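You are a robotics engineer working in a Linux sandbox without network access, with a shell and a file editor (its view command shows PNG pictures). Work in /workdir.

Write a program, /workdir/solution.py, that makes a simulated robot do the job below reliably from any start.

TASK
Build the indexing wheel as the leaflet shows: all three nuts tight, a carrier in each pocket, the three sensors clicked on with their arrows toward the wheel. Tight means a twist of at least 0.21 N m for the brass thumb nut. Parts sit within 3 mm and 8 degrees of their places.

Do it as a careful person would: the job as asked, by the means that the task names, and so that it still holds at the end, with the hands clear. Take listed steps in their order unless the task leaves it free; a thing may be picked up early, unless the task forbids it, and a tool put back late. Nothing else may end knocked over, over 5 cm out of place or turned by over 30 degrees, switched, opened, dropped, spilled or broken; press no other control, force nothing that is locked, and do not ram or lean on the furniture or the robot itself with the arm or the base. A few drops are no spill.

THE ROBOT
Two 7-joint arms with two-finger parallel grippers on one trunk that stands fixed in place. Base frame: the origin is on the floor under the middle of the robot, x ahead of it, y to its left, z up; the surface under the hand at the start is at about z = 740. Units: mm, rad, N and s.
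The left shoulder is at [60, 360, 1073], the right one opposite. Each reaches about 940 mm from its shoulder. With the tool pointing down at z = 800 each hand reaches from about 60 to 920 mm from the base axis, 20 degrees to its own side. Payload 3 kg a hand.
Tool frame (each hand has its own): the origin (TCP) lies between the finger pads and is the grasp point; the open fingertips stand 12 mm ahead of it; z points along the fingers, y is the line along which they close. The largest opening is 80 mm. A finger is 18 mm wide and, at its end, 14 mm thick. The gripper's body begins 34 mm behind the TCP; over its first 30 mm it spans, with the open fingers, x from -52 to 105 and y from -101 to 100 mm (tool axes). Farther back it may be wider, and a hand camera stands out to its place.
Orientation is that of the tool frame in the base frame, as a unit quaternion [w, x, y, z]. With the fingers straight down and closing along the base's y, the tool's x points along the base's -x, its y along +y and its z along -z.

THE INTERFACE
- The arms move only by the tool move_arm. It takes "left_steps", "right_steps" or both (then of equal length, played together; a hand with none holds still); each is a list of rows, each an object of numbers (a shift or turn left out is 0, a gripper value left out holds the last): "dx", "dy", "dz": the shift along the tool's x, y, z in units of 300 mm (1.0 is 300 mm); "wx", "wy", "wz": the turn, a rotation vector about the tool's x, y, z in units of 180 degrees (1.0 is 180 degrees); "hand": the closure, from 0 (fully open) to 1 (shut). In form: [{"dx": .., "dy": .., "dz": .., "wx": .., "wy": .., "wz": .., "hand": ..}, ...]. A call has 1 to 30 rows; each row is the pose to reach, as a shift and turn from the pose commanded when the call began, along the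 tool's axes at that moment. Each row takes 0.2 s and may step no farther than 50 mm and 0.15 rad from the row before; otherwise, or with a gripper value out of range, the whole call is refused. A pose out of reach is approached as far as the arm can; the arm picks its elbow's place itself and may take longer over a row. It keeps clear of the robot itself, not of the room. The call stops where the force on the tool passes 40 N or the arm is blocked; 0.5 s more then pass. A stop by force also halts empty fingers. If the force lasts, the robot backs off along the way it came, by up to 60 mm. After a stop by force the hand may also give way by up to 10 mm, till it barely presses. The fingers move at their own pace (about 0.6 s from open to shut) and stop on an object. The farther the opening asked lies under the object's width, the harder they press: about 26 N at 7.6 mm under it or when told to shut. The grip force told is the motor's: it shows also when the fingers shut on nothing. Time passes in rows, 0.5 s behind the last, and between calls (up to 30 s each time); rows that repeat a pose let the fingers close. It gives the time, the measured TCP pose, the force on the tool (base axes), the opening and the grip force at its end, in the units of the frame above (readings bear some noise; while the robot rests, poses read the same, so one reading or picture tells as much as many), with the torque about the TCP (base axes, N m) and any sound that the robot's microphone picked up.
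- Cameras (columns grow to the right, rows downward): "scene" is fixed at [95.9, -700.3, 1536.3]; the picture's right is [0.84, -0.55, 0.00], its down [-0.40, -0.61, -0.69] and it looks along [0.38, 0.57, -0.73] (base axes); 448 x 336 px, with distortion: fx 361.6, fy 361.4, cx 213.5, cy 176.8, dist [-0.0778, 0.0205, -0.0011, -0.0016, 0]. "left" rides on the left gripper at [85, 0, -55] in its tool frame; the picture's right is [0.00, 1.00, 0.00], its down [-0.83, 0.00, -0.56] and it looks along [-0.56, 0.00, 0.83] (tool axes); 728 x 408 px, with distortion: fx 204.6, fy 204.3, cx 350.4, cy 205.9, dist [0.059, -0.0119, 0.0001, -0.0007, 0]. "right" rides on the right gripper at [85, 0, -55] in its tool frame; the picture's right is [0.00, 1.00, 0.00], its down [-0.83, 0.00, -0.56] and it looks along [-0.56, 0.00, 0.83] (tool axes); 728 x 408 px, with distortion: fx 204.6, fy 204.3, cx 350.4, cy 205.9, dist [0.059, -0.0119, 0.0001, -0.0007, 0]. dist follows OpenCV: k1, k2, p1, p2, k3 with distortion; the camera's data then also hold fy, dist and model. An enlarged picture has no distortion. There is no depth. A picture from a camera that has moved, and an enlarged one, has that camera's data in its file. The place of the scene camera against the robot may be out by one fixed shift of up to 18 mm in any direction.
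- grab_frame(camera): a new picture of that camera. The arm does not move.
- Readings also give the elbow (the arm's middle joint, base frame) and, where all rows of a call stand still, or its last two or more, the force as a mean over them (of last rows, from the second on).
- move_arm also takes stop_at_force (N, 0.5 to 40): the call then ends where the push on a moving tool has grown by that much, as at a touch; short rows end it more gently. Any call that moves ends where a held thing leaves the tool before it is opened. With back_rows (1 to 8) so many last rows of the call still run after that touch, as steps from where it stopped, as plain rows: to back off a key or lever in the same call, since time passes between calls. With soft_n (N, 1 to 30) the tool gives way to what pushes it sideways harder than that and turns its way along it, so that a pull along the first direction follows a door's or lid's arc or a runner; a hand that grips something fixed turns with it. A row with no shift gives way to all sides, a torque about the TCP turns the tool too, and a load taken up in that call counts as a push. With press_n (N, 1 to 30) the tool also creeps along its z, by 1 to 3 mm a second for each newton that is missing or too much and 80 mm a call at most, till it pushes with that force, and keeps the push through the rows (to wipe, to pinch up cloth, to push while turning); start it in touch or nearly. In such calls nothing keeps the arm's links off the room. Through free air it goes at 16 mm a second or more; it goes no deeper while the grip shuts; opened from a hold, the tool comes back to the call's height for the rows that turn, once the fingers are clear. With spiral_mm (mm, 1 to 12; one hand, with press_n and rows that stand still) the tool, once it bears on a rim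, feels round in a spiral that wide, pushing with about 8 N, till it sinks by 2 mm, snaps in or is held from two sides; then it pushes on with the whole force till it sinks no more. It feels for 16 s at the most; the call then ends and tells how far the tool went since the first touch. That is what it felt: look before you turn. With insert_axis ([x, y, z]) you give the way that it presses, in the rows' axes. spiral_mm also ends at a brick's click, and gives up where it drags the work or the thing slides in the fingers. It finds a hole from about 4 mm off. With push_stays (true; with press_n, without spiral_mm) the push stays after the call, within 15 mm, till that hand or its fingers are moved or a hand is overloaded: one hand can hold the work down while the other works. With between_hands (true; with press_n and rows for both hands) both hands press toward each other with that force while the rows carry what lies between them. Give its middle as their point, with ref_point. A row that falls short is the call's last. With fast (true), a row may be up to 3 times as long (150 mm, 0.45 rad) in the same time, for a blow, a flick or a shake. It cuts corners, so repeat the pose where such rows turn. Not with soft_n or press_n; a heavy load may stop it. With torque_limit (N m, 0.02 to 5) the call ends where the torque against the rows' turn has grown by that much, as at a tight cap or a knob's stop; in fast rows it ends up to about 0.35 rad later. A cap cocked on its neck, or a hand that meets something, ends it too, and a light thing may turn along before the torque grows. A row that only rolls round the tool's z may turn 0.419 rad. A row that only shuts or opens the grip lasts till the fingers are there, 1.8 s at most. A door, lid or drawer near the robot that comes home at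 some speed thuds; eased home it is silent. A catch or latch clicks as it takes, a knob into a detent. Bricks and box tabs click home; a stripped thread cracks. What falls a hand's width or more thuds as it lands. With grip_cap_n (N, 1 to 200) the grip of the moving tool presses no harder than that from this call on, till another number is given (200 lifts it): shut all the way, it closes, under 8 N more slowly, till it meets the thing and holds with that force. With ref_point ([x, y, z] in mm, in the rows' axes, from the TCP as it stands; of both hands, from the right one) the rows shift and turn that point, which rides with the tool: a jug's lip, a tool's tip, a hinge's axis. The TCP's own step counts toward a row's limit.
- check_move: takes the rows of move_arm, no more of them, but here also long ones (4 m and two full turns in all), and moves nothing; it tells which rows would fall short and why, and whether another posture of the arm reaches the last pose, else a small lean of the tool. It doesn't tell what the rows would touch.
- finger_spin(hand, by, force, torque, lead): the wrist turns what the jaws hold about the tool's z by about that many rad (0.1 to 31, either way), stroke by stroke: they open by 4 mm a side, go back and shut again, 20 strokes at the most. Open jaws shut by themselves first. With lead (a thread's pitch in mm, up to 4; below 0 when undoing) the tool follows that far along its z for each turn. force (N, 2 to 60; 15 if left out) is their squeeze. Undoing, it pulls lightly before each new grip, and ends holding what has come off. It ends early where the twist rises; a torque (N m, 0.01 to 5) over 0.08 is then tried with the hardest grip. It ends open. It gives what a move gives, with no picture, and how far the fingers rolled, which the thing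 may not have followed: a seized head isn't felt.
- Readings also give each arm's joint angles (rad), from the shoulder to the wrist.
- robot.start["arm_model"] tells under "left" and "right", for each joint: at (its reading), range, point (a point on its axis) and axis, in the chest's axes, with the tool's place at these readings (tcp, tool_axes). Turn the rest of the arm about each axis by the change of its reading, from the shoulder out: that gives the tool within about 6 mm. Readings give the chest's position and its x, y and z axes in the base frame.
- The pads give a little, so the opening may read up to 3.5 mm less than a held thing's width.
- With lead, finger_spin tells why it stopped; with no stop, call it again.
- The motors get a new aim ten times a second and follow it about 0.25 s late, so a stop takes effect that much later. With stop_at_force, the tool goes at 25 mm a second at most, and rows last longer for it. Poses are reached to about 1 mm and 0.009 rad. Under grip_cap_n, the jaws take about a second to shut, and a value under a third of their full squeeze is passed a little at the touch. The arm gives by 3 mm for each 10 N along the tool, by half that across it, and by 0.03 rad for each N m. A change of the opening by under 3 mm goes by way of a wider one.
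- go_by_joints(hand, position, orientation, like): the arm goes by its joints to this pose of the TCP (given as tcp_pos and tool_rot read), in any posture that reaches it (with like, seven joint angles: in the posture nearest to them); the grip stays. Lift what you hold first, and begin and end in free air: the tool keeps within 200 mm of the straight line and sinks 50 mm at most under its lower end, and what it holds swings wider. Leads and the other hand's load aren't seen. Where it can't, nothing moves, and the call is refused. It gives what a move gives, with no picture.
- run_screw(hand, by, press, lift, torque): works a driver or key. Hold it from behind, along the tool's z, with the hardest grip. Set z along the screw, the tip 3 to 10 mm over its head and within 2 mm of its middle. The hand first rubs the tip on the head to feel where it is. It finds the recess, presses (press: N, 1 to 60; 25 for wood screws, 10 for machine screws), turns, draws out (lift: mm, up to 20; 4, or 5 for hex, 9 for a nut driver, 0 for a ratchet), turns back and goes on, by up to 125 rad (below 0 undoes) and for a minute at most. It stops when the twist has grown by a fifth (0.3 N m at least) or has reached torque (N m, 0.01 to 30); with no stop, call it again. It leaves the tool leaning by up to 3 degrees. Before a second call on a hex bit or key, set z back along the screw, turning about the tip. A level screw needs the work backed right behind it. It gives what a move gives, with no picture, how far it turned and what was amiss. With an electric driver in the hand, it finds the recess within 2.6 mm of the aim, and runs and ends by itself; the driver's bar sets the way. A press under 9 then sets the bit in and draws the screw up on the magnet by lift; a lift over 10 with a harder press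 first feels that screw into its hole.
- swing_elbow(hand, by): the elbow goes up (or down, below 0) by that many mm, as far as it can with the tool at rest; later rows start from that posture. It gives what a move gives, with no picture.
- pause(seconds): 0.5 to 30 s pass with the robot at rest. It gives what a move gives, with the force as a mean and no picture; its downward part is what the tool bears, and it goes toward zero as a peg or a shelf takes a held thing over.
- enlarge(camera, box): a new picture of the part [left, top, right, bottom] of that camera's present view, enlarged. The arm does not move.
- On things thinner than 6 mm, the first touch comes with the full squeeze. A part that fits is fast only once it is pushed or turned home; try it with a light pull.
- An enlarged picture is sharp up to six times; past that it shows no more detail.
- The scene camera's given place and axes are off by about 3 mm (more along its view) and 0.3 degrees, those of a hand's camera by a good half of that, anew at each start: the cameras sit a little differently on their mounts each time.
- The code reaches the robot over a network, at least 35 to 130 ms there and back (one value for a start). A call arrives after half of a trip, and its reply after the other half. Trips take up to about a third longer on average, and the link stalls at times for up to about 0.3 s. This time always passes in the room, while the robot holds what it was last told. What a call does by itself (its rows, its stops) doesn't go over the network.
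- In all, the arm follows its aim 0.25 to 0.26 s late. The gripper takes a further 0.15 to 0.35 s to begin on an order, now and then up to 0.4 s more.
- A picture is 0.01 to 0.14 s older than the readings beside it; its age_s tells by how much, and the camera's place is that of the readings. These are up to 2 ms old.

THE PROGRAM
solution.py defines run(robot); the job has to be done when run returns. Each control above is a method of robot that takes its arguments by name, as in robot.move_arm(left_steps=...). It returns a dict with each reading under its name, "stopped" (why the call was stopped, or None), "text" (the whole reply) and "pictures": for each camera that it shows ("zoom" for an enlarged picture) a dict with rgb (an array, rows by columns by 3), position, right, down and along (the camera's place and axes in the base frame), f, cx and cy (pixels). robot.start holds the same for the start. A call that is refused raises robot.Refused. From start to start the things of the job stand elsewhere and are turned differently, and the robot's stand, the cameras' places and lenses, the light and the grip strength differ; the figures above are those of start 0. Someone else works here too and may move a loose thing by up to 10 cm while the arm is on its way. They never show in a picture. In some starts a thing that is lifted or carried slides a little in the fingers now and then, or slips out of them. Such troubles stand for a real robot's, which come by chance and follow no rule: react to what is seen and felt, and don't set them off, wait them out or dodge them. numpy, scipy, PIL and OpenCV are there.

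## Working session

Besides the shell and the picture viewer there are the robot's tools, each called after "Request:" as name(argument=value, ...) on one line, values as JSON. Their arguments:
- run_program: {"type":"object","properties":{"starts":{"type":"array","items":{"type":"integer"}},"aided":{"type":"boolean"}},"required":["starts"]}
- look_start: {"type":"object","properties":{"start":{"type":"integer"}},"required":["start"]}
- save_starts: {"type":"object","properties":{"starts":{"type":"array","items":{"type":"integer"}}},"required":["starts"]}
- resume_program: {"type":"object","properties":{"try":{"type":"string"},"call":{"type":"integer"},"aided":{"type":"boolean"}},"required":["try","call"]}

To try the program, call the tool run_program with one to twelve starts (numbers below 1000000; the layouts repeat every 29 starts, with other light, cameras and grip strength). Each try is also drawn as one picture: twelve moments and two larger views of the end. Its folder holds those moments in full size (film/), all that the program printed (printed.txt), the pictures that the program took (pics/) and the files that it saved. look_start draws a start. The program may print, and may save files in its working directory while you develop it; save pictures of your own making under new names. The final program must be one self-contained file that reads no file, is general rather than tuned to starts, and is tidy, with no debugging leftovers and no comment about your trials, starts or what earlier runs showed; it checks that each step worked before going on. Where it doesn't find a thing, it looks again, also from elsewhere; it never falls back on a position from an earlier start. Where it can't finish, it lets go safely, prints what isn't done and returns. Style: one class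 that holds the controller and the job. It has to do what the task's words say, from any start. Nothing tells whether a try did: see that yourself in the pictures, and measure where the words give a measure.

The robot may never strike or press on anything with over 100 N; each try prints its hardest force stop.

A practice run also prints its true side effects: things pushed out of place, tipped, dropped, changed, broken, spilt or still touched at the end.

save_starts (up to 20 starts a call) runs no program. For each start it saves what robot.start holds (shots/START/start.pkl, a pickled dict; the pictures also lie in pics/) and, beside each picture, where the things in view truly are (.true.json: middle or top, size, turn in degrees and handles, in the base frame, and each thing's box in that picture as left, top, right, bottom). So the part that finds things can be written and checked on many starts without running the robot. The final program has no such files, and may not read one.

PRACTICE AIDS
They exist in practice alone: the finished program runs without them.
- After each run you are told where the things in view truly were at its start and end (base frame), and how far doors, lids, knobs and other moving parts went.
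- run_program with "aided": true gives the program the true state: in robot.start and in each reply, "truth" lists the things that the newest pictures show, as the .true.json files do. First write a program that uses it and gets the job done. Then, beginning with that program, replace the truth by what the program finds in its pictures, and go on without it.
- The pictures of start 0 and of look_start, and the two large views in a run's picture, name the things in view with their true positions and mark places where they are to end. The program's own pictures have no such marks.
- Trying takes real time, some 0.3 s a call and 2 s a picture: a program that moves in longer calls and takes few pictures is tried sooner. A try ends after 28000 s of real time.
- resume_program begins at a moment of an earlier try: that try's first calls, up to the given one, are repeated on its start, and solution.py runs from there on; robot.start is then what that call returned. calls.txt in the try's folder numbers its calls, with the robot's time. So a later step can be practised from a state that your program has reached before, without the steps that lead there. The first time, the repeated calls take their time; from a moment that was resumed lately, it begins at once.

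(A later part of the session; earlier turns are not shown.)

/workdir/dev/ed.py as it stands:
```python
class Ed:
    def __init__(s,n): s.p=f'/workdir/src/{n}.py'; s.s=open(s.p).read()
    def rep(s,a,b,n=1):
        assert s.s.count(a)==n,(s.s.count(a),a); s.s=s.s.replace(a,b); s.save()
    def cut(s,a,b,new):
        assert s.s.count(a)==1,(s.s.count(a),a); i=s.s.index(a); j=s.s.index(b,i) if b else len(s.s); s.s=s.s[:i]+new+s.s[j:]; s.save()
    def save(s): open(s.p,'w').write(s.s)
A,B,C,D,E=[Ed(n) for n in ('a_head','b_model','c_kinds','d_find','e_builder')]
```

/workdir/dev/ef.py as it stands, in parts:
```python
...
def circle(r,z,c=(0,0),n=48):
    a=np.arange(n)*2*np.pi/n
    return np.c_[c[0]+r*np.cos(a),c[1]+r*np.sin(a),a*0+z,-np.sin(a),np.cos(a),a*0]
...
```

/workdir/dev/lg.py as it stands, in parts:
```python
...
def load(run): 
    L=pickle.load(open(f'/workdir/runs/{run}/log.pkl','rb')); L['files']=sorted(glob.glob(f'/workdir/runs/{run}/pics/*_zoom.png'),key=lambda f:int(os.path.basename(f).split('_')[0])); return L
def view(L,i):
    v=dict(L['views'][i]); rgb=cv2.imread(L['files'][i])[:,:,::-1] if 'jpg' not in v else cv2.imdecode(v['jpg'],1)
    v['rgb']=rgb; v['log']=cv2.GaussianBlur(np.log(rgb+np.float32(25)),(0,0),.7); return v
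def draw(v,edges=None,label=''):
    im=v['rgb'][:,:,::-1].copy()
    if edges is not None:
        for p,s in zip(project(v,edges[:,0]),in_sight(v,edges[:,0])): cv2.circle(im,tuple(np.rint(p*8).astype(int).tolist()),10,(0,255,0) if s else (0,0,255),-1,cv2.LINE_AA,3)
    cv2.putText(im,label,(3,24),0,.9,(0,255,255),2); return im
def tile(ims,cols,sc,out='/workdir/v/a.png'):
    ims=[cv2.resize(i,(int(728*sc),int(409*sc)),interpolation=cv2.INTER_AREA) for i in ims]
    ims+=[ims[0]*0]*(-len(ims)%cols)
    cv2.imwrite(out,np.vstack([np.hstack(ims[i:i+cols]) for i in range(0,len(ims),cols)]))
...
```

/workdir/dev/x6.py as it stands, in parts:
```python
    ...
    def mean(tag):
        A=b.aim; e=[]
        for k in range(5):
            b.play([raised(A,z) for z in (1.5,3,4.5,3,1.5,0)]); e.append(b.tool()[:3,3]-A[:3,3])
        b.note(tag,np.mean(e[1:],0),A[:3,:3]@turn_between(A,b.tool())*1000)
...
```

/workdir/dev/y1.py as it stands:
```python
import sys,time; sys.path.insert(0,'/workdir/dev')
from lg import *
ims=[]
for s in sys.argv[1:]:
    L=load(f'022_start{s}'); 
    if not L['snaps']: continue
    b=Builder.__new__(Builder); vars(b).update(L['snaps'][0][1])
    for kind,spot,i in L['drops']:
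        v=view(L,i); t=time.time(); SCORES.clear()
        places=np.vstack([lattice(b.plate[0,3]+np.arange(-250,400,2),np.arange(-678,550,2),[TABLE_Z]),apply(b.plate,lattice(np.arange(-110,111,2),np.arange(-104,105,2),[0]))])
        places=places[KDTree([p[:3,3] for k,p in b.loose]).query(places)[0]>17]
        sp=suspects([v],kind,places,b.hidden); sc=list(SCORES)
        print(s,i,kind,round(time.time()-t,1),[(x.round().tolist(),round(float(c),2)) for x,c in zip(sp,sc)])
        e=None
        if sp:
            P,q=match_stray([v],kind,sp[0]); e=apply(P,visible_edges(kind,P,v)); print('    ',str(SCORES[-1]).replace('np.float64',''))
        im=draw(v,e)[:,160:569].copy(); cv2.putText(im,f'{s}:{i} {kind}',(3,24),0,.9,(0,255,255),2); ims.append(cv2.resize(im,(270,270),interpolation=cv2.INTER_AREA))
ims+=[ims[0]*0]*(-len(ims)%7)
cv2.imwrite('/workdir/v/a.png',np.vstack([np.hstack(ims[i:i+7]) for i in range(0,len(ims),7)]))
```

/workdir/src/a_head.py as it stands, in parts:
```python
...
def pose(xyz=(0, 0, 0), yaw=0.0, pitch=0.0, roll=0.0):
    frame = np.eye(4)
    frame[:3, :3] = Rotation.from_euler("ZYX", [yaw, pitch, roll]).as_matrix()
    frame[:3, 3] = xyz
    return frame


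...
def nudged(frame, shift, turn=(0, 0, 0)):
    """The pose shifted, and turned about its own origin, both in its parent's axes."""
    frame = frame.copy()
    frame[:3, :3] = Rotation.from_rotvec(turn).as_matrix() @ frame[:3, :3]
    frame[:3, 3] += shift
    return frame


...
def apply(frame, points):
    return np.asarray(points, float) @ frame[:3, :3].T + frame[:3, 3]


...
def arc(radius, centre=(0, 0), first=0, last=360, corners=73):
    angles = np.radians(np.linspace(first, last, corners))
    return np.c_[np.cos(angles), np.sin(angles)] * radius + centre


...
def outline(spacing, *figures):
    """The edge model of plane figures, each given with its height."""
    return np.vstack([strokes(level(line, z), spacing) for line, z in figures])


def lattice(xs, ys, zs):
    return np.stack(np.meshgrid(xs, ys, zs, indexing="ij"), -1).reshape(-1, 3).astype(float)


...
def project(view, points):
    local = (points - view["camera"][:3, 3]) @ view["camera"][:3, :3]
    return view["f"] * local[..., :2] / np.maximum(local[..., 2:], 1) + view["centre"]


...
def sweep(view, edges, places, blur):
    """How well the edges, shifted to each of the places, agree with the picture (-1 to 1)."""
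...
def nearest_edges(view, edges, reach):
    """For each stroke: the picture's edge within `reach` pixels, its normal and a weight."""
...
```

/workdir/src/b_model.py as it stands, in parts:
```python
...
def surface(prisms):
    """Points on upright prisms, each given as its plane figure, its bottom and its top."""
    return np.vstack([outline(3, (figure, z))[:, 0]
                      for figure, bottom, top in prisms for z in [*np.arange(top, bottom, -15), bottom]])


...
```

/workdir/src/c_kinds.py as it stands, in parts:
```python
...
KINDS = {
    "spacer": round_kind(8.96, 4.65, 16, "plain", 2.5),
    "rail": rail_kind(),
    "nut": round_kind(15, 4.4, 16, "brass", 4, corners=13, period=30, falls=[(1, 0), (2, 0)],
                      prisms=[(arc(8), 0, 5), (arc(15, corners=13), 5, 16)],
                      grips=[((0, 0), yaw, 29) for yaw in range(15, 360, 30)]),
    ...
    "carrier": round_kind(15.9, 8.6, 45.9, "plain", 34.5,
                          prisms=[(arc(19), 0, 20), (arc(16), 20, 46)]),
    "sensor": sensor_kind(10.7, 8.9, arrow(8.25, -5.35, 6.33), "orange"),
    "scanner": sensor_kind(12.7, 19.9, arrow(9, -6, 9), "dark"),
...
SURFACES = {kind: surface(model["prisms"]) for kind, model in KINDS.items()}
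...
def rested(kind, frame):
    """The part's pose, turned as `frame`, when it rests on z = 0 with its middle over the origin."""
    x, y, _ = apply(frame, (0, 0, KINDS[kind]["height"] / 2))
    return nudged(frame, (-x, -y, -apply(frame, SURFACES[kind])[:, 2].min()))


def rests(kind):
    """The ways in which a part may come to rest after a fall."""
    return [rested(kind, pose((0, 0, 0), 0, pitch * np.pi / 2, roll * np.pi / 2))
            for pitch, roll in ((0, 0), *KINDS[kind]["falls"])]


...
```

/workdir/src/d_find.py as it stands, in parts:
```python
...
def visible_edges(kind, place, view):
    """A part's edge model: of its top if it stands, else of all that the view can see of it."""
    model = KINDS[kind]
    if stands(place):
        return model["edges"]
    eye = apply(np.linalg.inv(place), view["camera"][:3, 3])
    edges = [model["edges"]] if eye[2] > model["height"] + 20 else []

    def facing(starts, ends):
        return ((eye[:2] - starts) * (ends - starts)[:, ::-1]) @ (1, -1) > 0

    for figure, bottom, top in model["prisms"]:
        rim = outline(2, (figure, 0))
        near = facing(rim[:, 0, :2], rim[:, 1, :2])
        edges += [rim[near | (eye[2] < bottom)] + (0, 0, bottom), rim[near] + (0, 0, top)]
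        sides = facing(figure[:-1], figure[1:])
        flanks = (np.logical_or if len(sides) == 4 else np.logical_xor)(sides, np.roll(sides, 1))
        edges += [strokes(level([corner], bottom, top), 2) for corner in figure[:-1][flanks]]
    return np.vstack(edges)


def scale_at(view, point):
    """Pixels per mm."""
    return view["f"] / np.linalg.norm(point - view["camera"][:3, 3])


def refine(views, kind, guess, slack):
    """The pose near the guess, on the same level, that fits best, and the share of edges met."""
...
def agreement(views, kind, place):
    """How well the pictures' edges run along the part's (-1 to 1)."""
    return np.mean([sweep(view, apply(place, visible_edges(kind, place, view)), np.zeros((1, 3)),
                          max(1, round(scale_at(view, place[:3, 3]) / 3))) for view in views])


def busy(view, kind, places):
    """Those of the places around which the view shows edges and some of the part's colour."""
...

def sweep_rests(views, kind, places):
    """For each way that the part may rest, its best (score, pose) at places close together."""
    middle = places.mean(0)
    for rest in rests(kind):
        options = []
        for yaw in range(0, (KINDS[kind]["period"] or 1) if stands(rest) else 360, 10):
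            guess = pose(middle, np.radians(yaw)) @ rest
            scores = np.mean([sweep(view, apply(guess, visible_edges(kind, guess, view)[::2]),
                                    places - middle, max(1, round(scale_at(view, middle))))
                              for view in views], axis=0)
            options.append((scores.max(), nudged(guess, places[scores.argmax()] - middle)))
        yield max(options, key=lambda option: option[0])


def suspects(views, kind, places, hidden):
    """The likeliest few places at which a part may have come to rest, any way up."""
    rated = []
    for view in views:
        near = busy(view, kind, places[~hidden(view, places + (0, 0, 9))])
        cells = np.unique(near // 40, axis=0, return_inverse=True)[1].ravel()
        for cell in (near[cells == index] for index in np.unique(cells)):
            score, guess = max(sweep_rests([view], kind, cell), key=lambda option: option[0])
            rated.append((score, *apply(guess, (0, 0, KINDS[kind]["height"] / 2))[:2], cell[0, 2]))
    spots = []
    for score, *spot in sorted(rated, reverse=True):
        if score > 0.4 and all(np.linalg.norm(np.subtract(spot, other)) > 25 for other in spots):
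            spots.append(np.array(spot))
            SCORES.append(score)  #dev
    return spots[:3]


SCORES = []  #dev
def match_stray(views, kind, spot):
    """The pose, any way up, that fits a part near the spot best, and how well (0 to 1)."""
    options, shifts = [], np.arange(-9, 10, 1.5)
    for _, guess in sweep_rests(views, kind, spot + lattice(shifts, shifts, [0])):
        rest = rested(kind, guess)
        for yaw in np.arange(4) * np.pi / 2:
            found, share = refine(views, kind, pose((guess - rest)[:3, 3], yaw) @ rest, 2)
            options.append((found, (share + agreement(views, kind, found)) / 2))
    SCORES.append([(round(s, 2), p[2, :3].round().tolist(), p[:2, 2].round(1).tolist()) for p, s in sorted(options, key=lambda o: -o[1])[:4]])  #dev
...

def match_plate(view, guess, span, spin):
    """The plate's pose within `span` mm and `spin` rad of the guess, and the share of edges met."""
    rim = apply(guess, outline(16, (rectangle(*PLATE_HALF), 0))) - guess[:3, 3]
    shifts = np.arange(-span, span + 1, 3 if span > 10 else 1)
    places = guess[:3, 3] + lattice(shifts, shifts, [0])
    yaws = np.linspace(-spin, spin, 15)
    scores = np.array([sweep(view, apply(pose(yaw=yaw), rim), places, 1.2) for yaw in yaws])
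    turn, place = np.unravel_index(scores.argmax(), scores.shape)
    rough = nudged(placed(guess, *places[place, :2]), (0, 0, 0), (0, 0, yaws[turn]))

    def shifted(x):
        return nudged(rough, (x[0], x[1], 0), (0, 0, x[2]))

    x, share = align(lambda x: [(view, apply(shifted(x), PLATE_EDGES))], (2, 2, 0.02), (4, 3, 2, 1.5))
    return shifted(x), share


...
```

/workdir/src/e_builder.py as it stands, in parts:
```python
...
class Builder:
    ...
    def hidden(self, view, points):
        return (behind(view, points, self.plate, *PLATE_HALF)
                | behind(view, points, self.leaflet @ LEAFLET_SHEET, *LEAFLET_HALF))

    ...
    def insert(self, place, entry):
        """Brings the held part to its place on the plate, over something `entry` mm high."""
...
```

View /workdir/v/b.png

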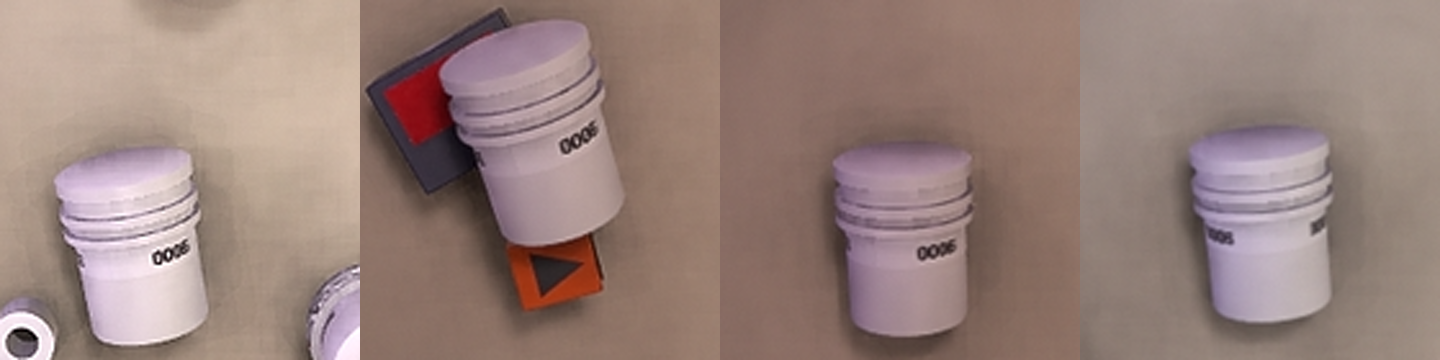

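```bash
cd /workdir && cat > dev/y2.py <<'EOF'
import sys,time; sys.path.insert(0,'/workdir/dev')
from lg import *
import lg
ims=[]
KINDS['carrier']['prisms']=eval(sys.argv[1]); SURFACES['carrier']=surface(KINDS['carrier']['prisms'])
M=0
Rs=np.arange(15,20.1,.5); Zs=np.arange(-2,49,1.)
for s in (7,20,26):
    L=load(f'022_start{s}')
    for kind,spot,i in L['drops']:
        if kind!='carrier': continue
        v=view(L,i)
        sc,g=list(sweep_rests([v],kind,spot+lattice(np.arange(-21,22,1.5),np.arange(-21,22,1.5),[0])))[1]
        P,sh=refine([v],kind,g,2); print(s,sc,sh,agreement([v],kind,P),P[:3,3],P[:3,2])
        eye=apply(np.linalg.inv(P),v['camera'][:3,3]); a=np.degrees(np.arctan2(eye[1],eye[0]))
        def ring(R,z):
            e=apply(P,outline(1,(arc(R,(0,0),a-70,a+70),z))); t,n,w=nearest_edges(v,e,1.5); return (w*(np.linalg.norm(t-project(v,e[:,0]),axis=1)<.6)).mean()
        M=M+np.array([[ring(R,z) for z in Zs] for R in Rs])
        p=project(v,spot+(0,0,18)).round().astype(int)
        im=cv2.resize(v['rgb'][p[1]-60:p[1]+80,p[0]-70:p[0]+70,::-1],(490,490),interpolation=cv2.INTER_CUBIC)
        for q in (project(v,apply(P,visible_edges(kind,P,v)[:,0]))-(p[0]-70,p[1]-60)+.5)*3.5-.5: cv2.circle(im,tuple(q.round().astype(int).tolist()),1,(0,255,0),-1)
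        ims.append(im)
for R,m in zip(Rs,M/3): print(R,''.join(str(min(9,int(x*10))) for x in m))
print('    ',''.join(str(int(z)%10) for z in Zs))
cv2.imwrite('/workdir/v/a.png',np.hstack(ims))
EOF
python3 dev/y2.py "[(arc(18),0,4.5),(arc(16),19,46)]"
```

```text
7 0.5137193805474571 0.5625 0.4935309806914477 [ 548.71 -271.29  757.94] [0.99 0.17 0.  ]
20 0.5546316165088757 0.5364583333333334 0.5663453322054034 [ 623.05 -344.38  757.94] [1.   0.02 0.  ]
26 0.48194762117336837 0.5473684210526316 0.45943395715959157 [ 422.41 -327.83  757.94] [1. 0. 0.]
15.0 230120110212126161443714212301210000000000000000316
15.5 231120111121217172352805212203120000000000000000324
16.0 331120212030317173260815112204020000000000000001224
16.5 320120212030316253270613122104020000000000000001232
17.0 320211102041335343252523112114120000000000000002230
17.5 321201103041334333344333122113120000000000000012140
18.0 311111202031343524435142121122120010000000000012141
18.5 311211212121344525436142121121110000000000000012131
19.0 311211211121344524436241121131110000000000000012131
19.5 311212211121243524435131121130200000000000000012231
20.0 201212211112252523426131121131200000000000001112211
     890123456789012345678901234567890123456789012345678
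```

View /workdir/v/a.png

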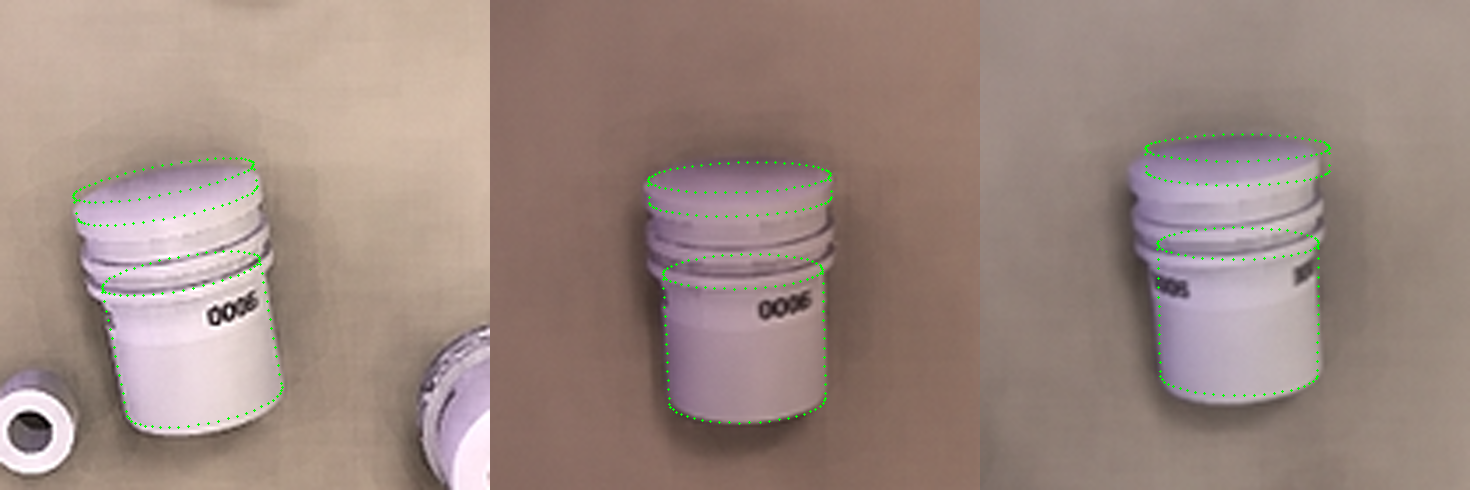

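```bash
cd /workdir && cat > dev/y3.py <<'EOF'
import sys,time; sys.path.insert(0,'/workdir/dev')
from lg import *
ims=[]
for s in (7,20,26):
    L=load(f'022_start{s}')
    for tag,i,k in L['keep']:
        if tag in('pick','hold') and k[0]=='carrier' and len(ims)<4:
            v=view(L,i); P=k[1] if tag=='pick' else v['tool']@k[1]
            P,sh=refine([v],'carrier',P,2)
            e=apply(P,outline(3,*[(arc(R),z) for R,z in eval(sys.argv[1])]))
            ims.append(draw(v,e,f'{s} {tag}'))
tile(ims,2,1)
EOF
python3 dev/y3.py "[(19,0),(19,20),(16,46)]"; grep -h -A12 -i carrier shots/0/pics/000_scene.true.json | head -40
```

```text
{"time_s": 0.0, "things": [{"name": "white spacer", "centre": [320.0, 278.0, 748.0], "size": [18.0, 18.0, 16.0], "yaw": 74.0, "tilt": 0, "foot_top_z": [740.0, 756.0], "box": [103, 130, 110, 137]}, {"name": "white spacer", "centre": [399.0, 444.0, 748.0], "size": [18.0, 18.0, 16.0], "yaw": 84.0, "tilt": 0, "foot_top_z": [740.0, 756.0], "box": [107, 99, 113, 105]}, {"name": "white spacer", "centre": [341.0, -154.0, 748.0], "size": [18.0, 18.0, 16.0], "yaw": 139.0, "tilt": 0, "foot_top_z": [740.0, 756.0], "box": [172, 212, 180, 221]}, {"name": "white spacer", "centre": [279.0, 319.0, 748.0], "size": [18.0, 18.0, 16.0], "yaw": 119.0, "tilt": 0, "foot_top_z": [740.0, 756.0], "box": [88, 128, 95, 135]}, {"name": "curved guide rail", "centre": [430.0, -167.0, 745.0], "size": [37.0, 115.0, 10.0], "yaw": 139.0, "tilt": 0, "foot_top_z": [740.0, 750.0], "box": [199, 189, 215, 224]}, {"name": "curved guide rail", "centre": [420.0, 260.0, 745.0], "size": [37.0, 115.0, 10.0], "yaw": -176.0, "tilt": 0, "foot_top_z": [740.0, 750.0], "box": [128, 116, 148, 136]}, {"name": "green thrust ring", "centre": [291.0, -59.0, 745.0], "size": [34.0, 34.0, 10.0],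 "yaw": 26.0, "tilt": 0, "foot_top_z": [740.0, 750.0], "box": [137, 196, 149, 208]}, {"name": "purple star wheel", "centre": [521.0, 226.0, 748.0], "size": [108.0, 108.0, 17.0], "yaw": 175.0, "tilt": 0, "foot_top_z": [740.0, 757.0], "box": [150, 111, 184, 133]}, {"name": "purple star wheel", "centre": [526.0, 417.0, 748.0], "size": [108.0, 108.0, 17.0], "yaw": 37.0, "tilt": 0, "foot_top_z": [740.0, 757.0], "box": [129, 87, 159, 105]}, {"name": "steel clamp collar", "centre": [398.0, 365.0, 744.0], "size": [28.0, 28.0, 8.0], "yaw": -117.0, "tilt": 0, "foot_top_z": [740.0, 748.0], "box": [114, 110, 122, 116]}, {"name": "white test carrier", "centre": [457.0, -285.0, 763.0], "size": [38.0, 38.0, 46.0], "yaw": 7.0, "tilt": 0, "foot_top_z": [740.0, 786.0], "box": [232, 217, 247, 237]}, {"name": "white test carrier", "centre": [340.0, -414.0, 763.0], "size": [38.0, 38.0, 46.0], "yaw": -157.0, "tilt": 0, "foot_top_z": [740.0, 786.0], "box": [224, 279, 240, 301]}, {"name": "white test carrier", "centre": [664.0, -369.0, 763.0], "size": [38.0, 38.0, 46.0], "yaw": -152.0, "tilt": 0, "foot_top_z": [740.0, 786.0], "box": [313, 202, 329, 223]}, {"name": "white test carrier", "centre": [510.0, -437.0, 763.0], "size": [38.0, 38.0, 46.0], "yaw": -42.0, "tilt": 0, "foot_top_z": [740.0, 786.0], "box": [287, 249, 305, 271]}, {"name": "brass thumb nut", "centre": [303.0, -224.0, 748.0], "size": [30.0, 30.0, 16.0], "yaw": -178.0, "tilt": 0, "foot_top_z": [740.0, 756.0], "box": [170, 235, 182, 247]}, {"name": "brass thumb nut", "centre": [318.0, 209.0, 748.0], "size": [30.0, 30.0, 16.0], "yaw": -79.0, "tilt": 0, "foot_top_z": [740.0, 756.0], "box": [109, 140, 119, 148]}]}
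```

View /workdir/v/a.png

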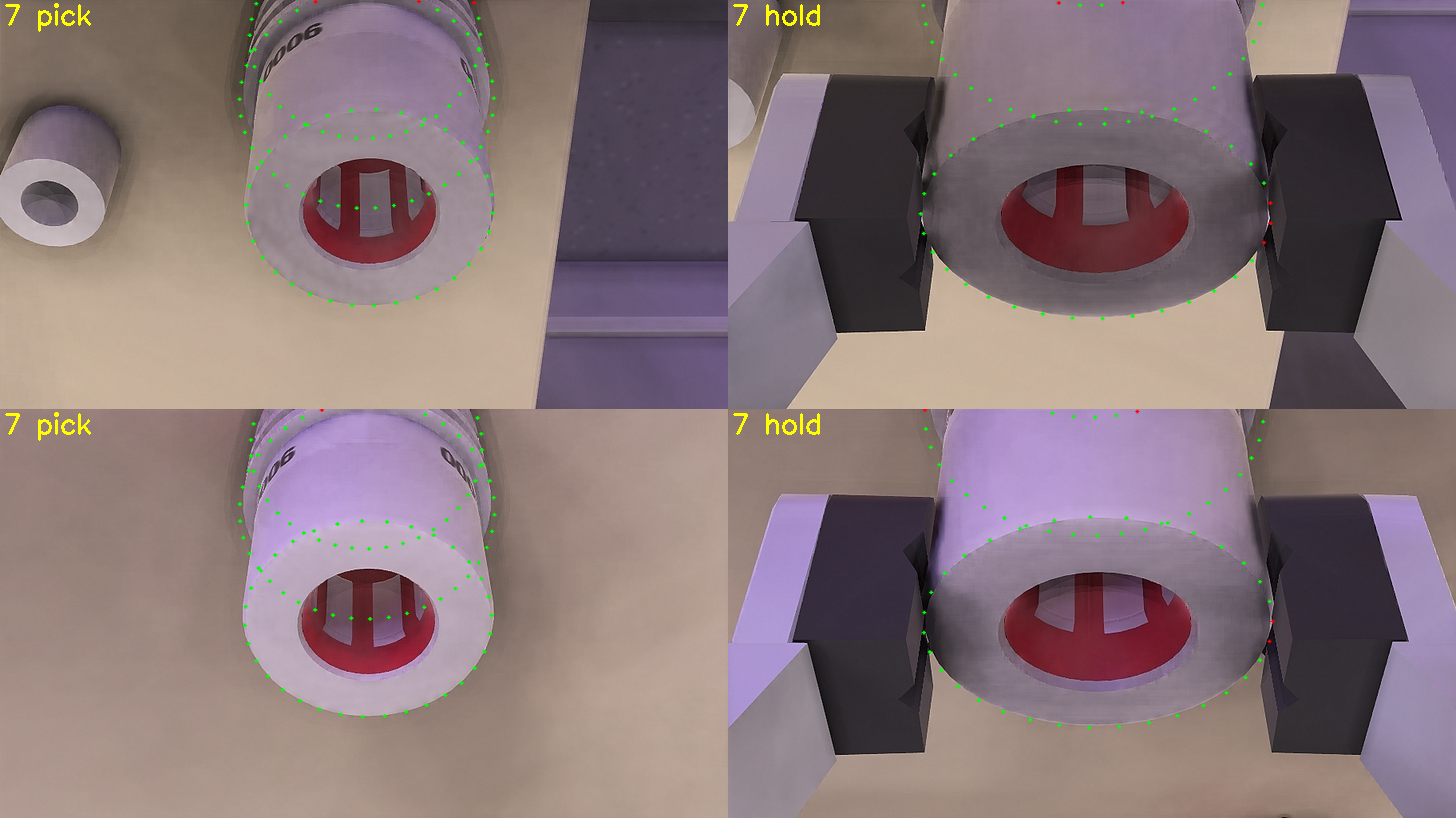

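```bash
cd /workdir && sed -i "s/^M=0/M=0; KINDS['carrier']['falls']=[(float(sys.argv[2]),0)]/" dev/y2.py && python3 dev/y2.py "[(arc(18.5),0,4),(arc(18.5),18,20),(arc(16),20,46)]" 1.07
```

```text
7 0.4760602662960131 0.6619217081850534 0.4534929780867916 [ 549.99 -270.71  760.87] [ 0.98  0.15 -0.11]
20 0.399539847297373 0.2708333333333333 0.26519819544554196 [ 653.   -382.27  760.87] [-0.21  0.97 -0.11]
26 0.4012406416620583 0.6845878136200717 0.496742781949564 [ 423.6  -330.63  760.87] [ 0.99  0.07 -0.11]
15.0 100300031004140412425213211203000000000000000000611
15.5 000300031005130312415113212112000010000000000000702
16.0 000400031006221121414113113021000000000000000001603
16.5 000300030004413141432231113030000000000000000006002
17.0 001200120023504032241241112040010000000000000016011
17.5 101000220050604134151341121140010010000000000115021
18.0 003000310060504216051231131210010010000000000123021
18.5 003000500052203306051221131400000000000000000121021
19.0 003000600146022313131321121300010000000000000140111
19.5 002000400125041240511321221300010000000000000140211
20.0 012002100315051250602221211200010000000000010131201
     890123456789012345678901234567890123456789012345678
```

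View /workdir/v/a.png

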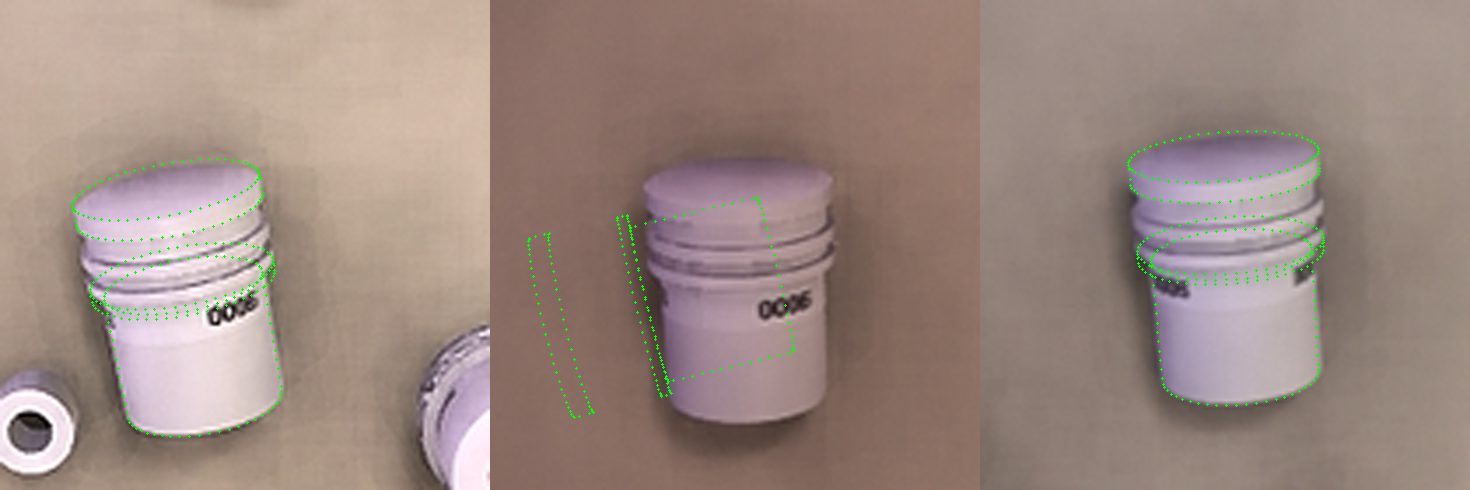

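```bash
cd /workdir && cat > /tmp/e.py <<'EOF'
import sys; sys.path.insert(0,'/workdir/dev')
from ed import *
C.rep('''34.5,
                          prisms=[(arc(19), 0, 20), (arc(16), 20, 46)]),''','''34.5, falls=[(1.06, 0), (2, 0)],
                          prisms=[(arc(18.7), 0, 17), (arc(16), 17, 46)]),''')
D.rep('''    for figure, bottom, top in model["prisms"]:
        rim = outline(2, (figure, 0))
        near = facing(rim[:, 0, :2], rim[:, 1, :2])
        edges += [rim[near | (eye[2] < bottom)] + (0, 0, bottom), rim[near] + (0, 0, top)]
''','''    for figure, bottom, top in model["prisms"]:
        rim = outline(2, (figure, 0))
        near = facing(rim[:, 0, :2], rim[:, 1, :2])
        edges.append(rim[near] + (0, 0, top))
        if figure.max() >= model["prisms"][0][0].max():
            edges.append(rim[near | (eye[2] < bottom)] + (0, 0, bottom))
''')
D.cut('def sweep_rests(','def match_plate(','''def sweep_rests(views, kind, places):
    """For each way that the part may rest, its best (score, pose) at places close together."""
    middle = places.mean(0)
    for rest in rests(kind):
        options = []
        for yaw in range(0, (KINDS[kind]["period"] or 1) if abs(rest[2, 2]) > 0.9 else 360, 10):
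            guess = pose(middle, np.radians(yaw)) @ rest
            scores = np.mean([sweep(view, apply(guess, visible_edges(kind, guess, view)[::2]),
                                    places - middle, max(1, round(scale_at(view, middle))))
                              for view in views], axis=0)
            options.append((scores.max(), nudged(guess, places[scores.argmax()] - middle)))
        yield max(options, key=lambda option: option[0])


def rate(views, kind, guess):
    """How well the part fits near the guess (0 to 1), and at which pose."""
    found, share = refine(views, kind, guess, 2)
    return (share + agreement(views, kind, found)) / 2, found


def suspects(views, kind, places, hidden):
    """The likeliest few places at which a part may have come to rest, any way up."""
    rated = []
    for view in views:
        near = busy(view, kind, places[~hidden(view, places + (0, 0, 9))])
        cells = np.unique(near // 40, axis=0, return_inverse=True)[1].ravel()
        for cell in (near[cells == index] for index in np.unique(cells)):
            for score, guess in sweep_rests([view], kind, cell):
                if score > 0.33:
                    score, found = rate([view], kind, guess)
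                    rated.append((score, *(found - rested(kind, found))[:3, 3]))
    spots = []
    for score, *spot in sorted(rated, reverse=True):
        if score > 0.5 and all(np.linalg.norm(np.subtract(spot, other)) > 25 for other in spots):
            spots.append(np.array(spot))
            SCORES.append(score)  #dev
    return spots[:3]


SCORES = []  #dev
def match_stray(views, kind, spot):
    """How well a part near the spot fits, any way up (0 to 1), and at which pose."""
    options, shifts = [], np.arange(-9, 10, 1.5)
    for _, guess in sweep_rests(views, kind, spot + lattice(shifts, shifts, [0])):
        rest = rested(kind, guess)
        options += [rate(views, kind, pose((guess - rest)[:3, 3], yaw) @ rest)
                    for yaw in np.arange(4) * np.pi / 2]
    SCORES.append([(round(s, 2), p[2, :3].round().tolist(), p[:2, 2].round(1).tolist()) for s, p in sorted(options, key=lambda o: -o[0])[:6]])  #dev
    return max(options, key=lambda option: option[0])


''')
EOF
python3 /tmp/e.py; sed -i 's/P,q=match_stray/q,P=match_stray/; s/str(SCORES\[-1\])/str(SCORES[-1][:3])/' dev/y1.py; python3 dev/y1.py 7 9 20 26
```

```text
7 25 spacer 2.7 [([415.0, -338.0, 740.0], 0.99), ([348.0, -116.0, 740.0], 0.99), ([495.0, -168.0, 740.0], 0.65)]
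     [((0.99), [0.0, 0.0, 1.0], [0.0, 0.0]), ((0.99), [0.0, 0.0, 1.0], [0.0, 0.0]), ((0.99), [0.0, 0.0, 1.0], [0.0, 0.0])]
7 28 carrier 5.6 [([573.0, -267.0, 740.0], 0.63), ([647.0, -226.0, 740.0], 0.53)]
     [((0.64), [-1.0, 0.0, -0.0], [1.0, 0.2]), ((0.54), [-1.0, 0.0, -0.0], [-1.0, -0.2]), ((0.46), [0.0, 0.0, 1.0], [0.0, 0.0])]
7 31 sensor 2.0 [([517.0, -347.0, 740.0], 0.91), ([659.0, -222.0, 740.0], 0.82)]
     [((0.91), [-1.0, 0.0, 0.0], [1.0, 0.0]), ((0.91), [1.0, 0.0, 0.0], [1.0, 0.0]), ((0.85), [-1.0, 0.0, 0.0], [-1.0, -0.0])]
7 36 nut 0.3 [([400.0, 323.0, 740.0], 0.76)]
     [((0.77), [0.0, 0.0, 1.0], [0.0, 0.0]), ((0.77), [0.0, 0.0, 1.0], [0.0, 0.0]), ((0.77), [0.0, 0.0, 1.0], [0.0, 0.0])]
7 41 sensor 0.9 [([491.0, 70.0, 786.0], 0.9)]
     [((0.88), [-1.0, 0.0, 0.0], [0.8, 0.6]), ((0.88), [1.0, 0.0, 0.0], [0.8, 0.6]), ((0.86), [1.0, 0.0, 0.0], [-0.8, -0.6])]
7 44 spacer 4.7 [([493.0, 62.0, 786.0], 0.79), ([545.0, 222.0, 740.0], 0.59), ([546.0, -40.0, 786.0], 0.54)]
     [((0.79), [0.0, 0.0, 1.0], [0.0, 0.0]), ((0.78), [0.0, 0.0, 1.0], [0.0, 0.0]), ((0.78), [0.0, 0.0, 1.0], [0.0, 0.0])]
9 25 spacer 3.4 [([469.0, 194.0, 740.0], 0.9), ([477.0, 368.0, 740.0], 0.74), ([598.0, 264.0, 740.0], 0.6)]
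     [((0.9), [0.0, 0.0, 1.0], [0.0, 0.0]), ((0.9), [0.0, 0.0, 1.0], [0.0, 0.0]), ((0.9), [0.0, 0.0, 1.0], [0.0, 0.0])]
9 34 nut 0.5 [([335.0, 314.0, 740.0], 0.73)]
     [((0.74), [0.0, 0.0, 1.0], [0.0, 0.0]), ((0.73), [0.0, 0.0, 1.0], [0.0, 0.0]), ((0.72), [-0.0, 0.0, -1.0], [0.0, -0.0])]
9 37 carrier 4.5 [([604.0, -214.0, 740.0], 0.98), ([485.0, -241.0, 740.0], 0.56)]
     [((0.98), [0.0, 0.0, 1.0], [0.0, 0.0]), ((0.98), [0.0, 0.0, 1.0], [0.0, 0.0]), ((0.98), [0.0, 0.0, 1.0], [0.0, 0.0])]
9 40 sensor 2.0 [([490.0, 69.0, 786.0], 0.92), ([516.0, -236.0, 740.0], 0.7)]
     [((0.92), [-1.0, 0.0, 0.0], [0.7, 0.7]), ((0.9), [1.0, 0.0, 0.0], [0.7, 0.7]), ((0.86), [1.0, 0.0, 0.0], [-0.7, -0.7])]
9 43 spacer 4.1 [([498.0, 110.0, 786.0], 0.91), ([487.0, 65.0, 786.0], 0.61), ([458.0, -49.0, 786.0], 0.55)]
     [((0.91), [0.0, 0.0, 1.0], [0.0, 0.0]), ((0.9), [0.0, 0.0, 1.0], [0.0, 0.0]), ((0.9), [0.0, 0.0, 1.0], [0.0, 0.0])]
20 25 spacer 3.3 [([572.0, 412.0, 740.0], 0.69), ([637.0, 287.0, 740.0], 0.57), ([584.0, 239.0, 740.0], 0.57)]
     [((0.73), [-1.0, 0.0, 0.0], [0.7, 0.7]), ((0.67), [-1.0, 0.0, 0.0], [-0.8, 0.7]), ((0.62), [-1.0, 0.0, 0.0], [-0.7, -0.7])]
20 28 carrier 3.9 [([597.0, -174.0, 740.0], 0.99), ([645.0, -344.0, 740.0], 0.63), ([703.0, -244.0, 740.0], 0.51)]
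     [((0.99), [0.0, 0.0, 1.0], [0.0, 0.0]), ((0.99), [0.0, 0.0, 1.0], [0.0, 0.0]), ((0.98), [0.0, 0.0, 1.0], [0.0, 0.0])]
20 31 sensor 1.9 [([434.0, -344.0, 740.0], 0.9), ([556.0, -240.0, 740.0], 0.85)]
     [((0.93), [-1.0, 0.0, 0.0], [1.0, 0.1]), ((0.9), [1.0, 0.0, 0.0], [1.0, 0.1]), ((0.87), [-1.0, 0.0, 0.0], [-1.0, -0.1])]
20 34 scanner 10.5 [([535.0, -329.0, 740.0], 0.9), ([436.0, -337.0, 740.0], 0.51)]
     [((0.91), [0.0, 1.0, 0.0], [1.0, 0.1]), ((0.9), [0.0, -1.0, 0.0], [1.0, 0.1]), ((0.75), [0.0, 1.0, 0.0], [-1.0, -0.1])]
20 37 nut 0.3 [([330.0, -291.0, 740.0], 0.85)]
     [((0.88), [0.0, 0.0, 1.0], [0.0, 0.0]), ((0.86), [0.0, 0.0, 1.0], [0.0, 0.0]), ((0.85), [0.0, 0.0, 1.0], [0.0, 0.0])]
20 42 sensor 1.1 [([547.0, 70.0, 786.0], 0.94)]
     [((0.94), [-1.0, 0.0, 0.0], [0.7, 0.7]), ((0.91), [1.0, 0.0, 0.0], [0.8, 0.7]), ((0.91), [-1.0, 0.0, 0.0], [-0.8, -0.7])]
20 45 spacer 4.4 [([546.0, 63.0, 786.0], 0.74), ([586.0, 248.0, 740.0], 0.58)]
     [((0.74), [0.0, 0.0, 1.0], [0.0, 0.0]), ((0.74), [0.0, 0.0, 1.0], [0.0, 0.0]), ((0.74), [0.0, 0.0, 1.0], [0.0, 0.0])]
26 25 spacer 3.3 [([598.0, -262.0, 740.0], 0.63), ([442.0, -103.0, 740.0], 0.62), ([514.0, -314.0, 740.0], 0.61)]
     [((0.57), [-1.0, 0.0, 0.0], [-0.3, 1.0]), ((0.54), [-1.0, 0.0, 0.0], [0.3, -1.0]), ((0.5), [0.0, 0.0, 1.0], [0.0, 0.0])]
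26 28 carrier 4.4 [([447.0, -330.0, 740.0], 0.52)]
     [((0.51), [-1.0, 0.0, -0.0], [1.0, 0.2]), ((0.4), [-1.0, 0.0, -0.0], [-1.0, -0.1]), ((0.38), [0.0, 0.0, 1.0], [0.0, 0.0])]
26 31 sensor 2.0 [([589.0, -268.0, 740.0], 0.9), ([589.0, -345.0, 740.0], 0.87)]
     [((0.9), [0.0, 0.0, 1.0], [0.0, 0.0]), ((0.86), [-0.0, 0.0, -1.0], [-0.0, 0.0]), ((0.85), [-0.0, 0.0, -1.0], [0.0, -0.0])]
26 34 scanner 14.3 [([586.0, -146.0, 740.0], 0.79), ([511.0, -161.0, 740.0], 0.59)]
     [((0.86), [1.0, 0.0, 0.0], [0.9, 0.4]), ((0.86), [-1.0, 0.0, 0.0], [0.9, 0.4]), ((0.79), [-0.0, 0.0, -1.0], [0.0, 0.0])]
26 37 nut 0.4 [([403.0, -279.0, 740.0], 0.86)]
     [((0.88), [0.0, 0.0, 1.0], [0.0, 0.0]), ((0.87), [0.0, 0.0, 1.0], [0.0, 0.0]), ((0.86), [0.0, 0.0, 1.0], [0.0, 0.0])]
26 42 sensor 1.2 [([497.0, 76.0, 786.0], 0.85)]
     [((0.85), [0.0, -1.0, 0.0], [0.7, 0.7]), ((0.84), [0.0, 1.0, 0.0], [0.7, 0.7]), ((0.82), [0.0, 1.0, 0.0], [-0.7, -0.7])]
26 45 spacer 4.3 [([512.0, 59.0, 786.0], 0.99), ([500.0, 84.0, 786.0], 0.62), ([598.0, -148.0, 740.0], 0.58)]
     [((0.99), [0.0, 0.0, 1.0], [0.0, 0.0]), ((0.99), [0.0, 0.0, 1.0], [0.0, 0.0]), ((0.99), [0.0, 0.0, 1.0], [0.0, 0.0])]
```

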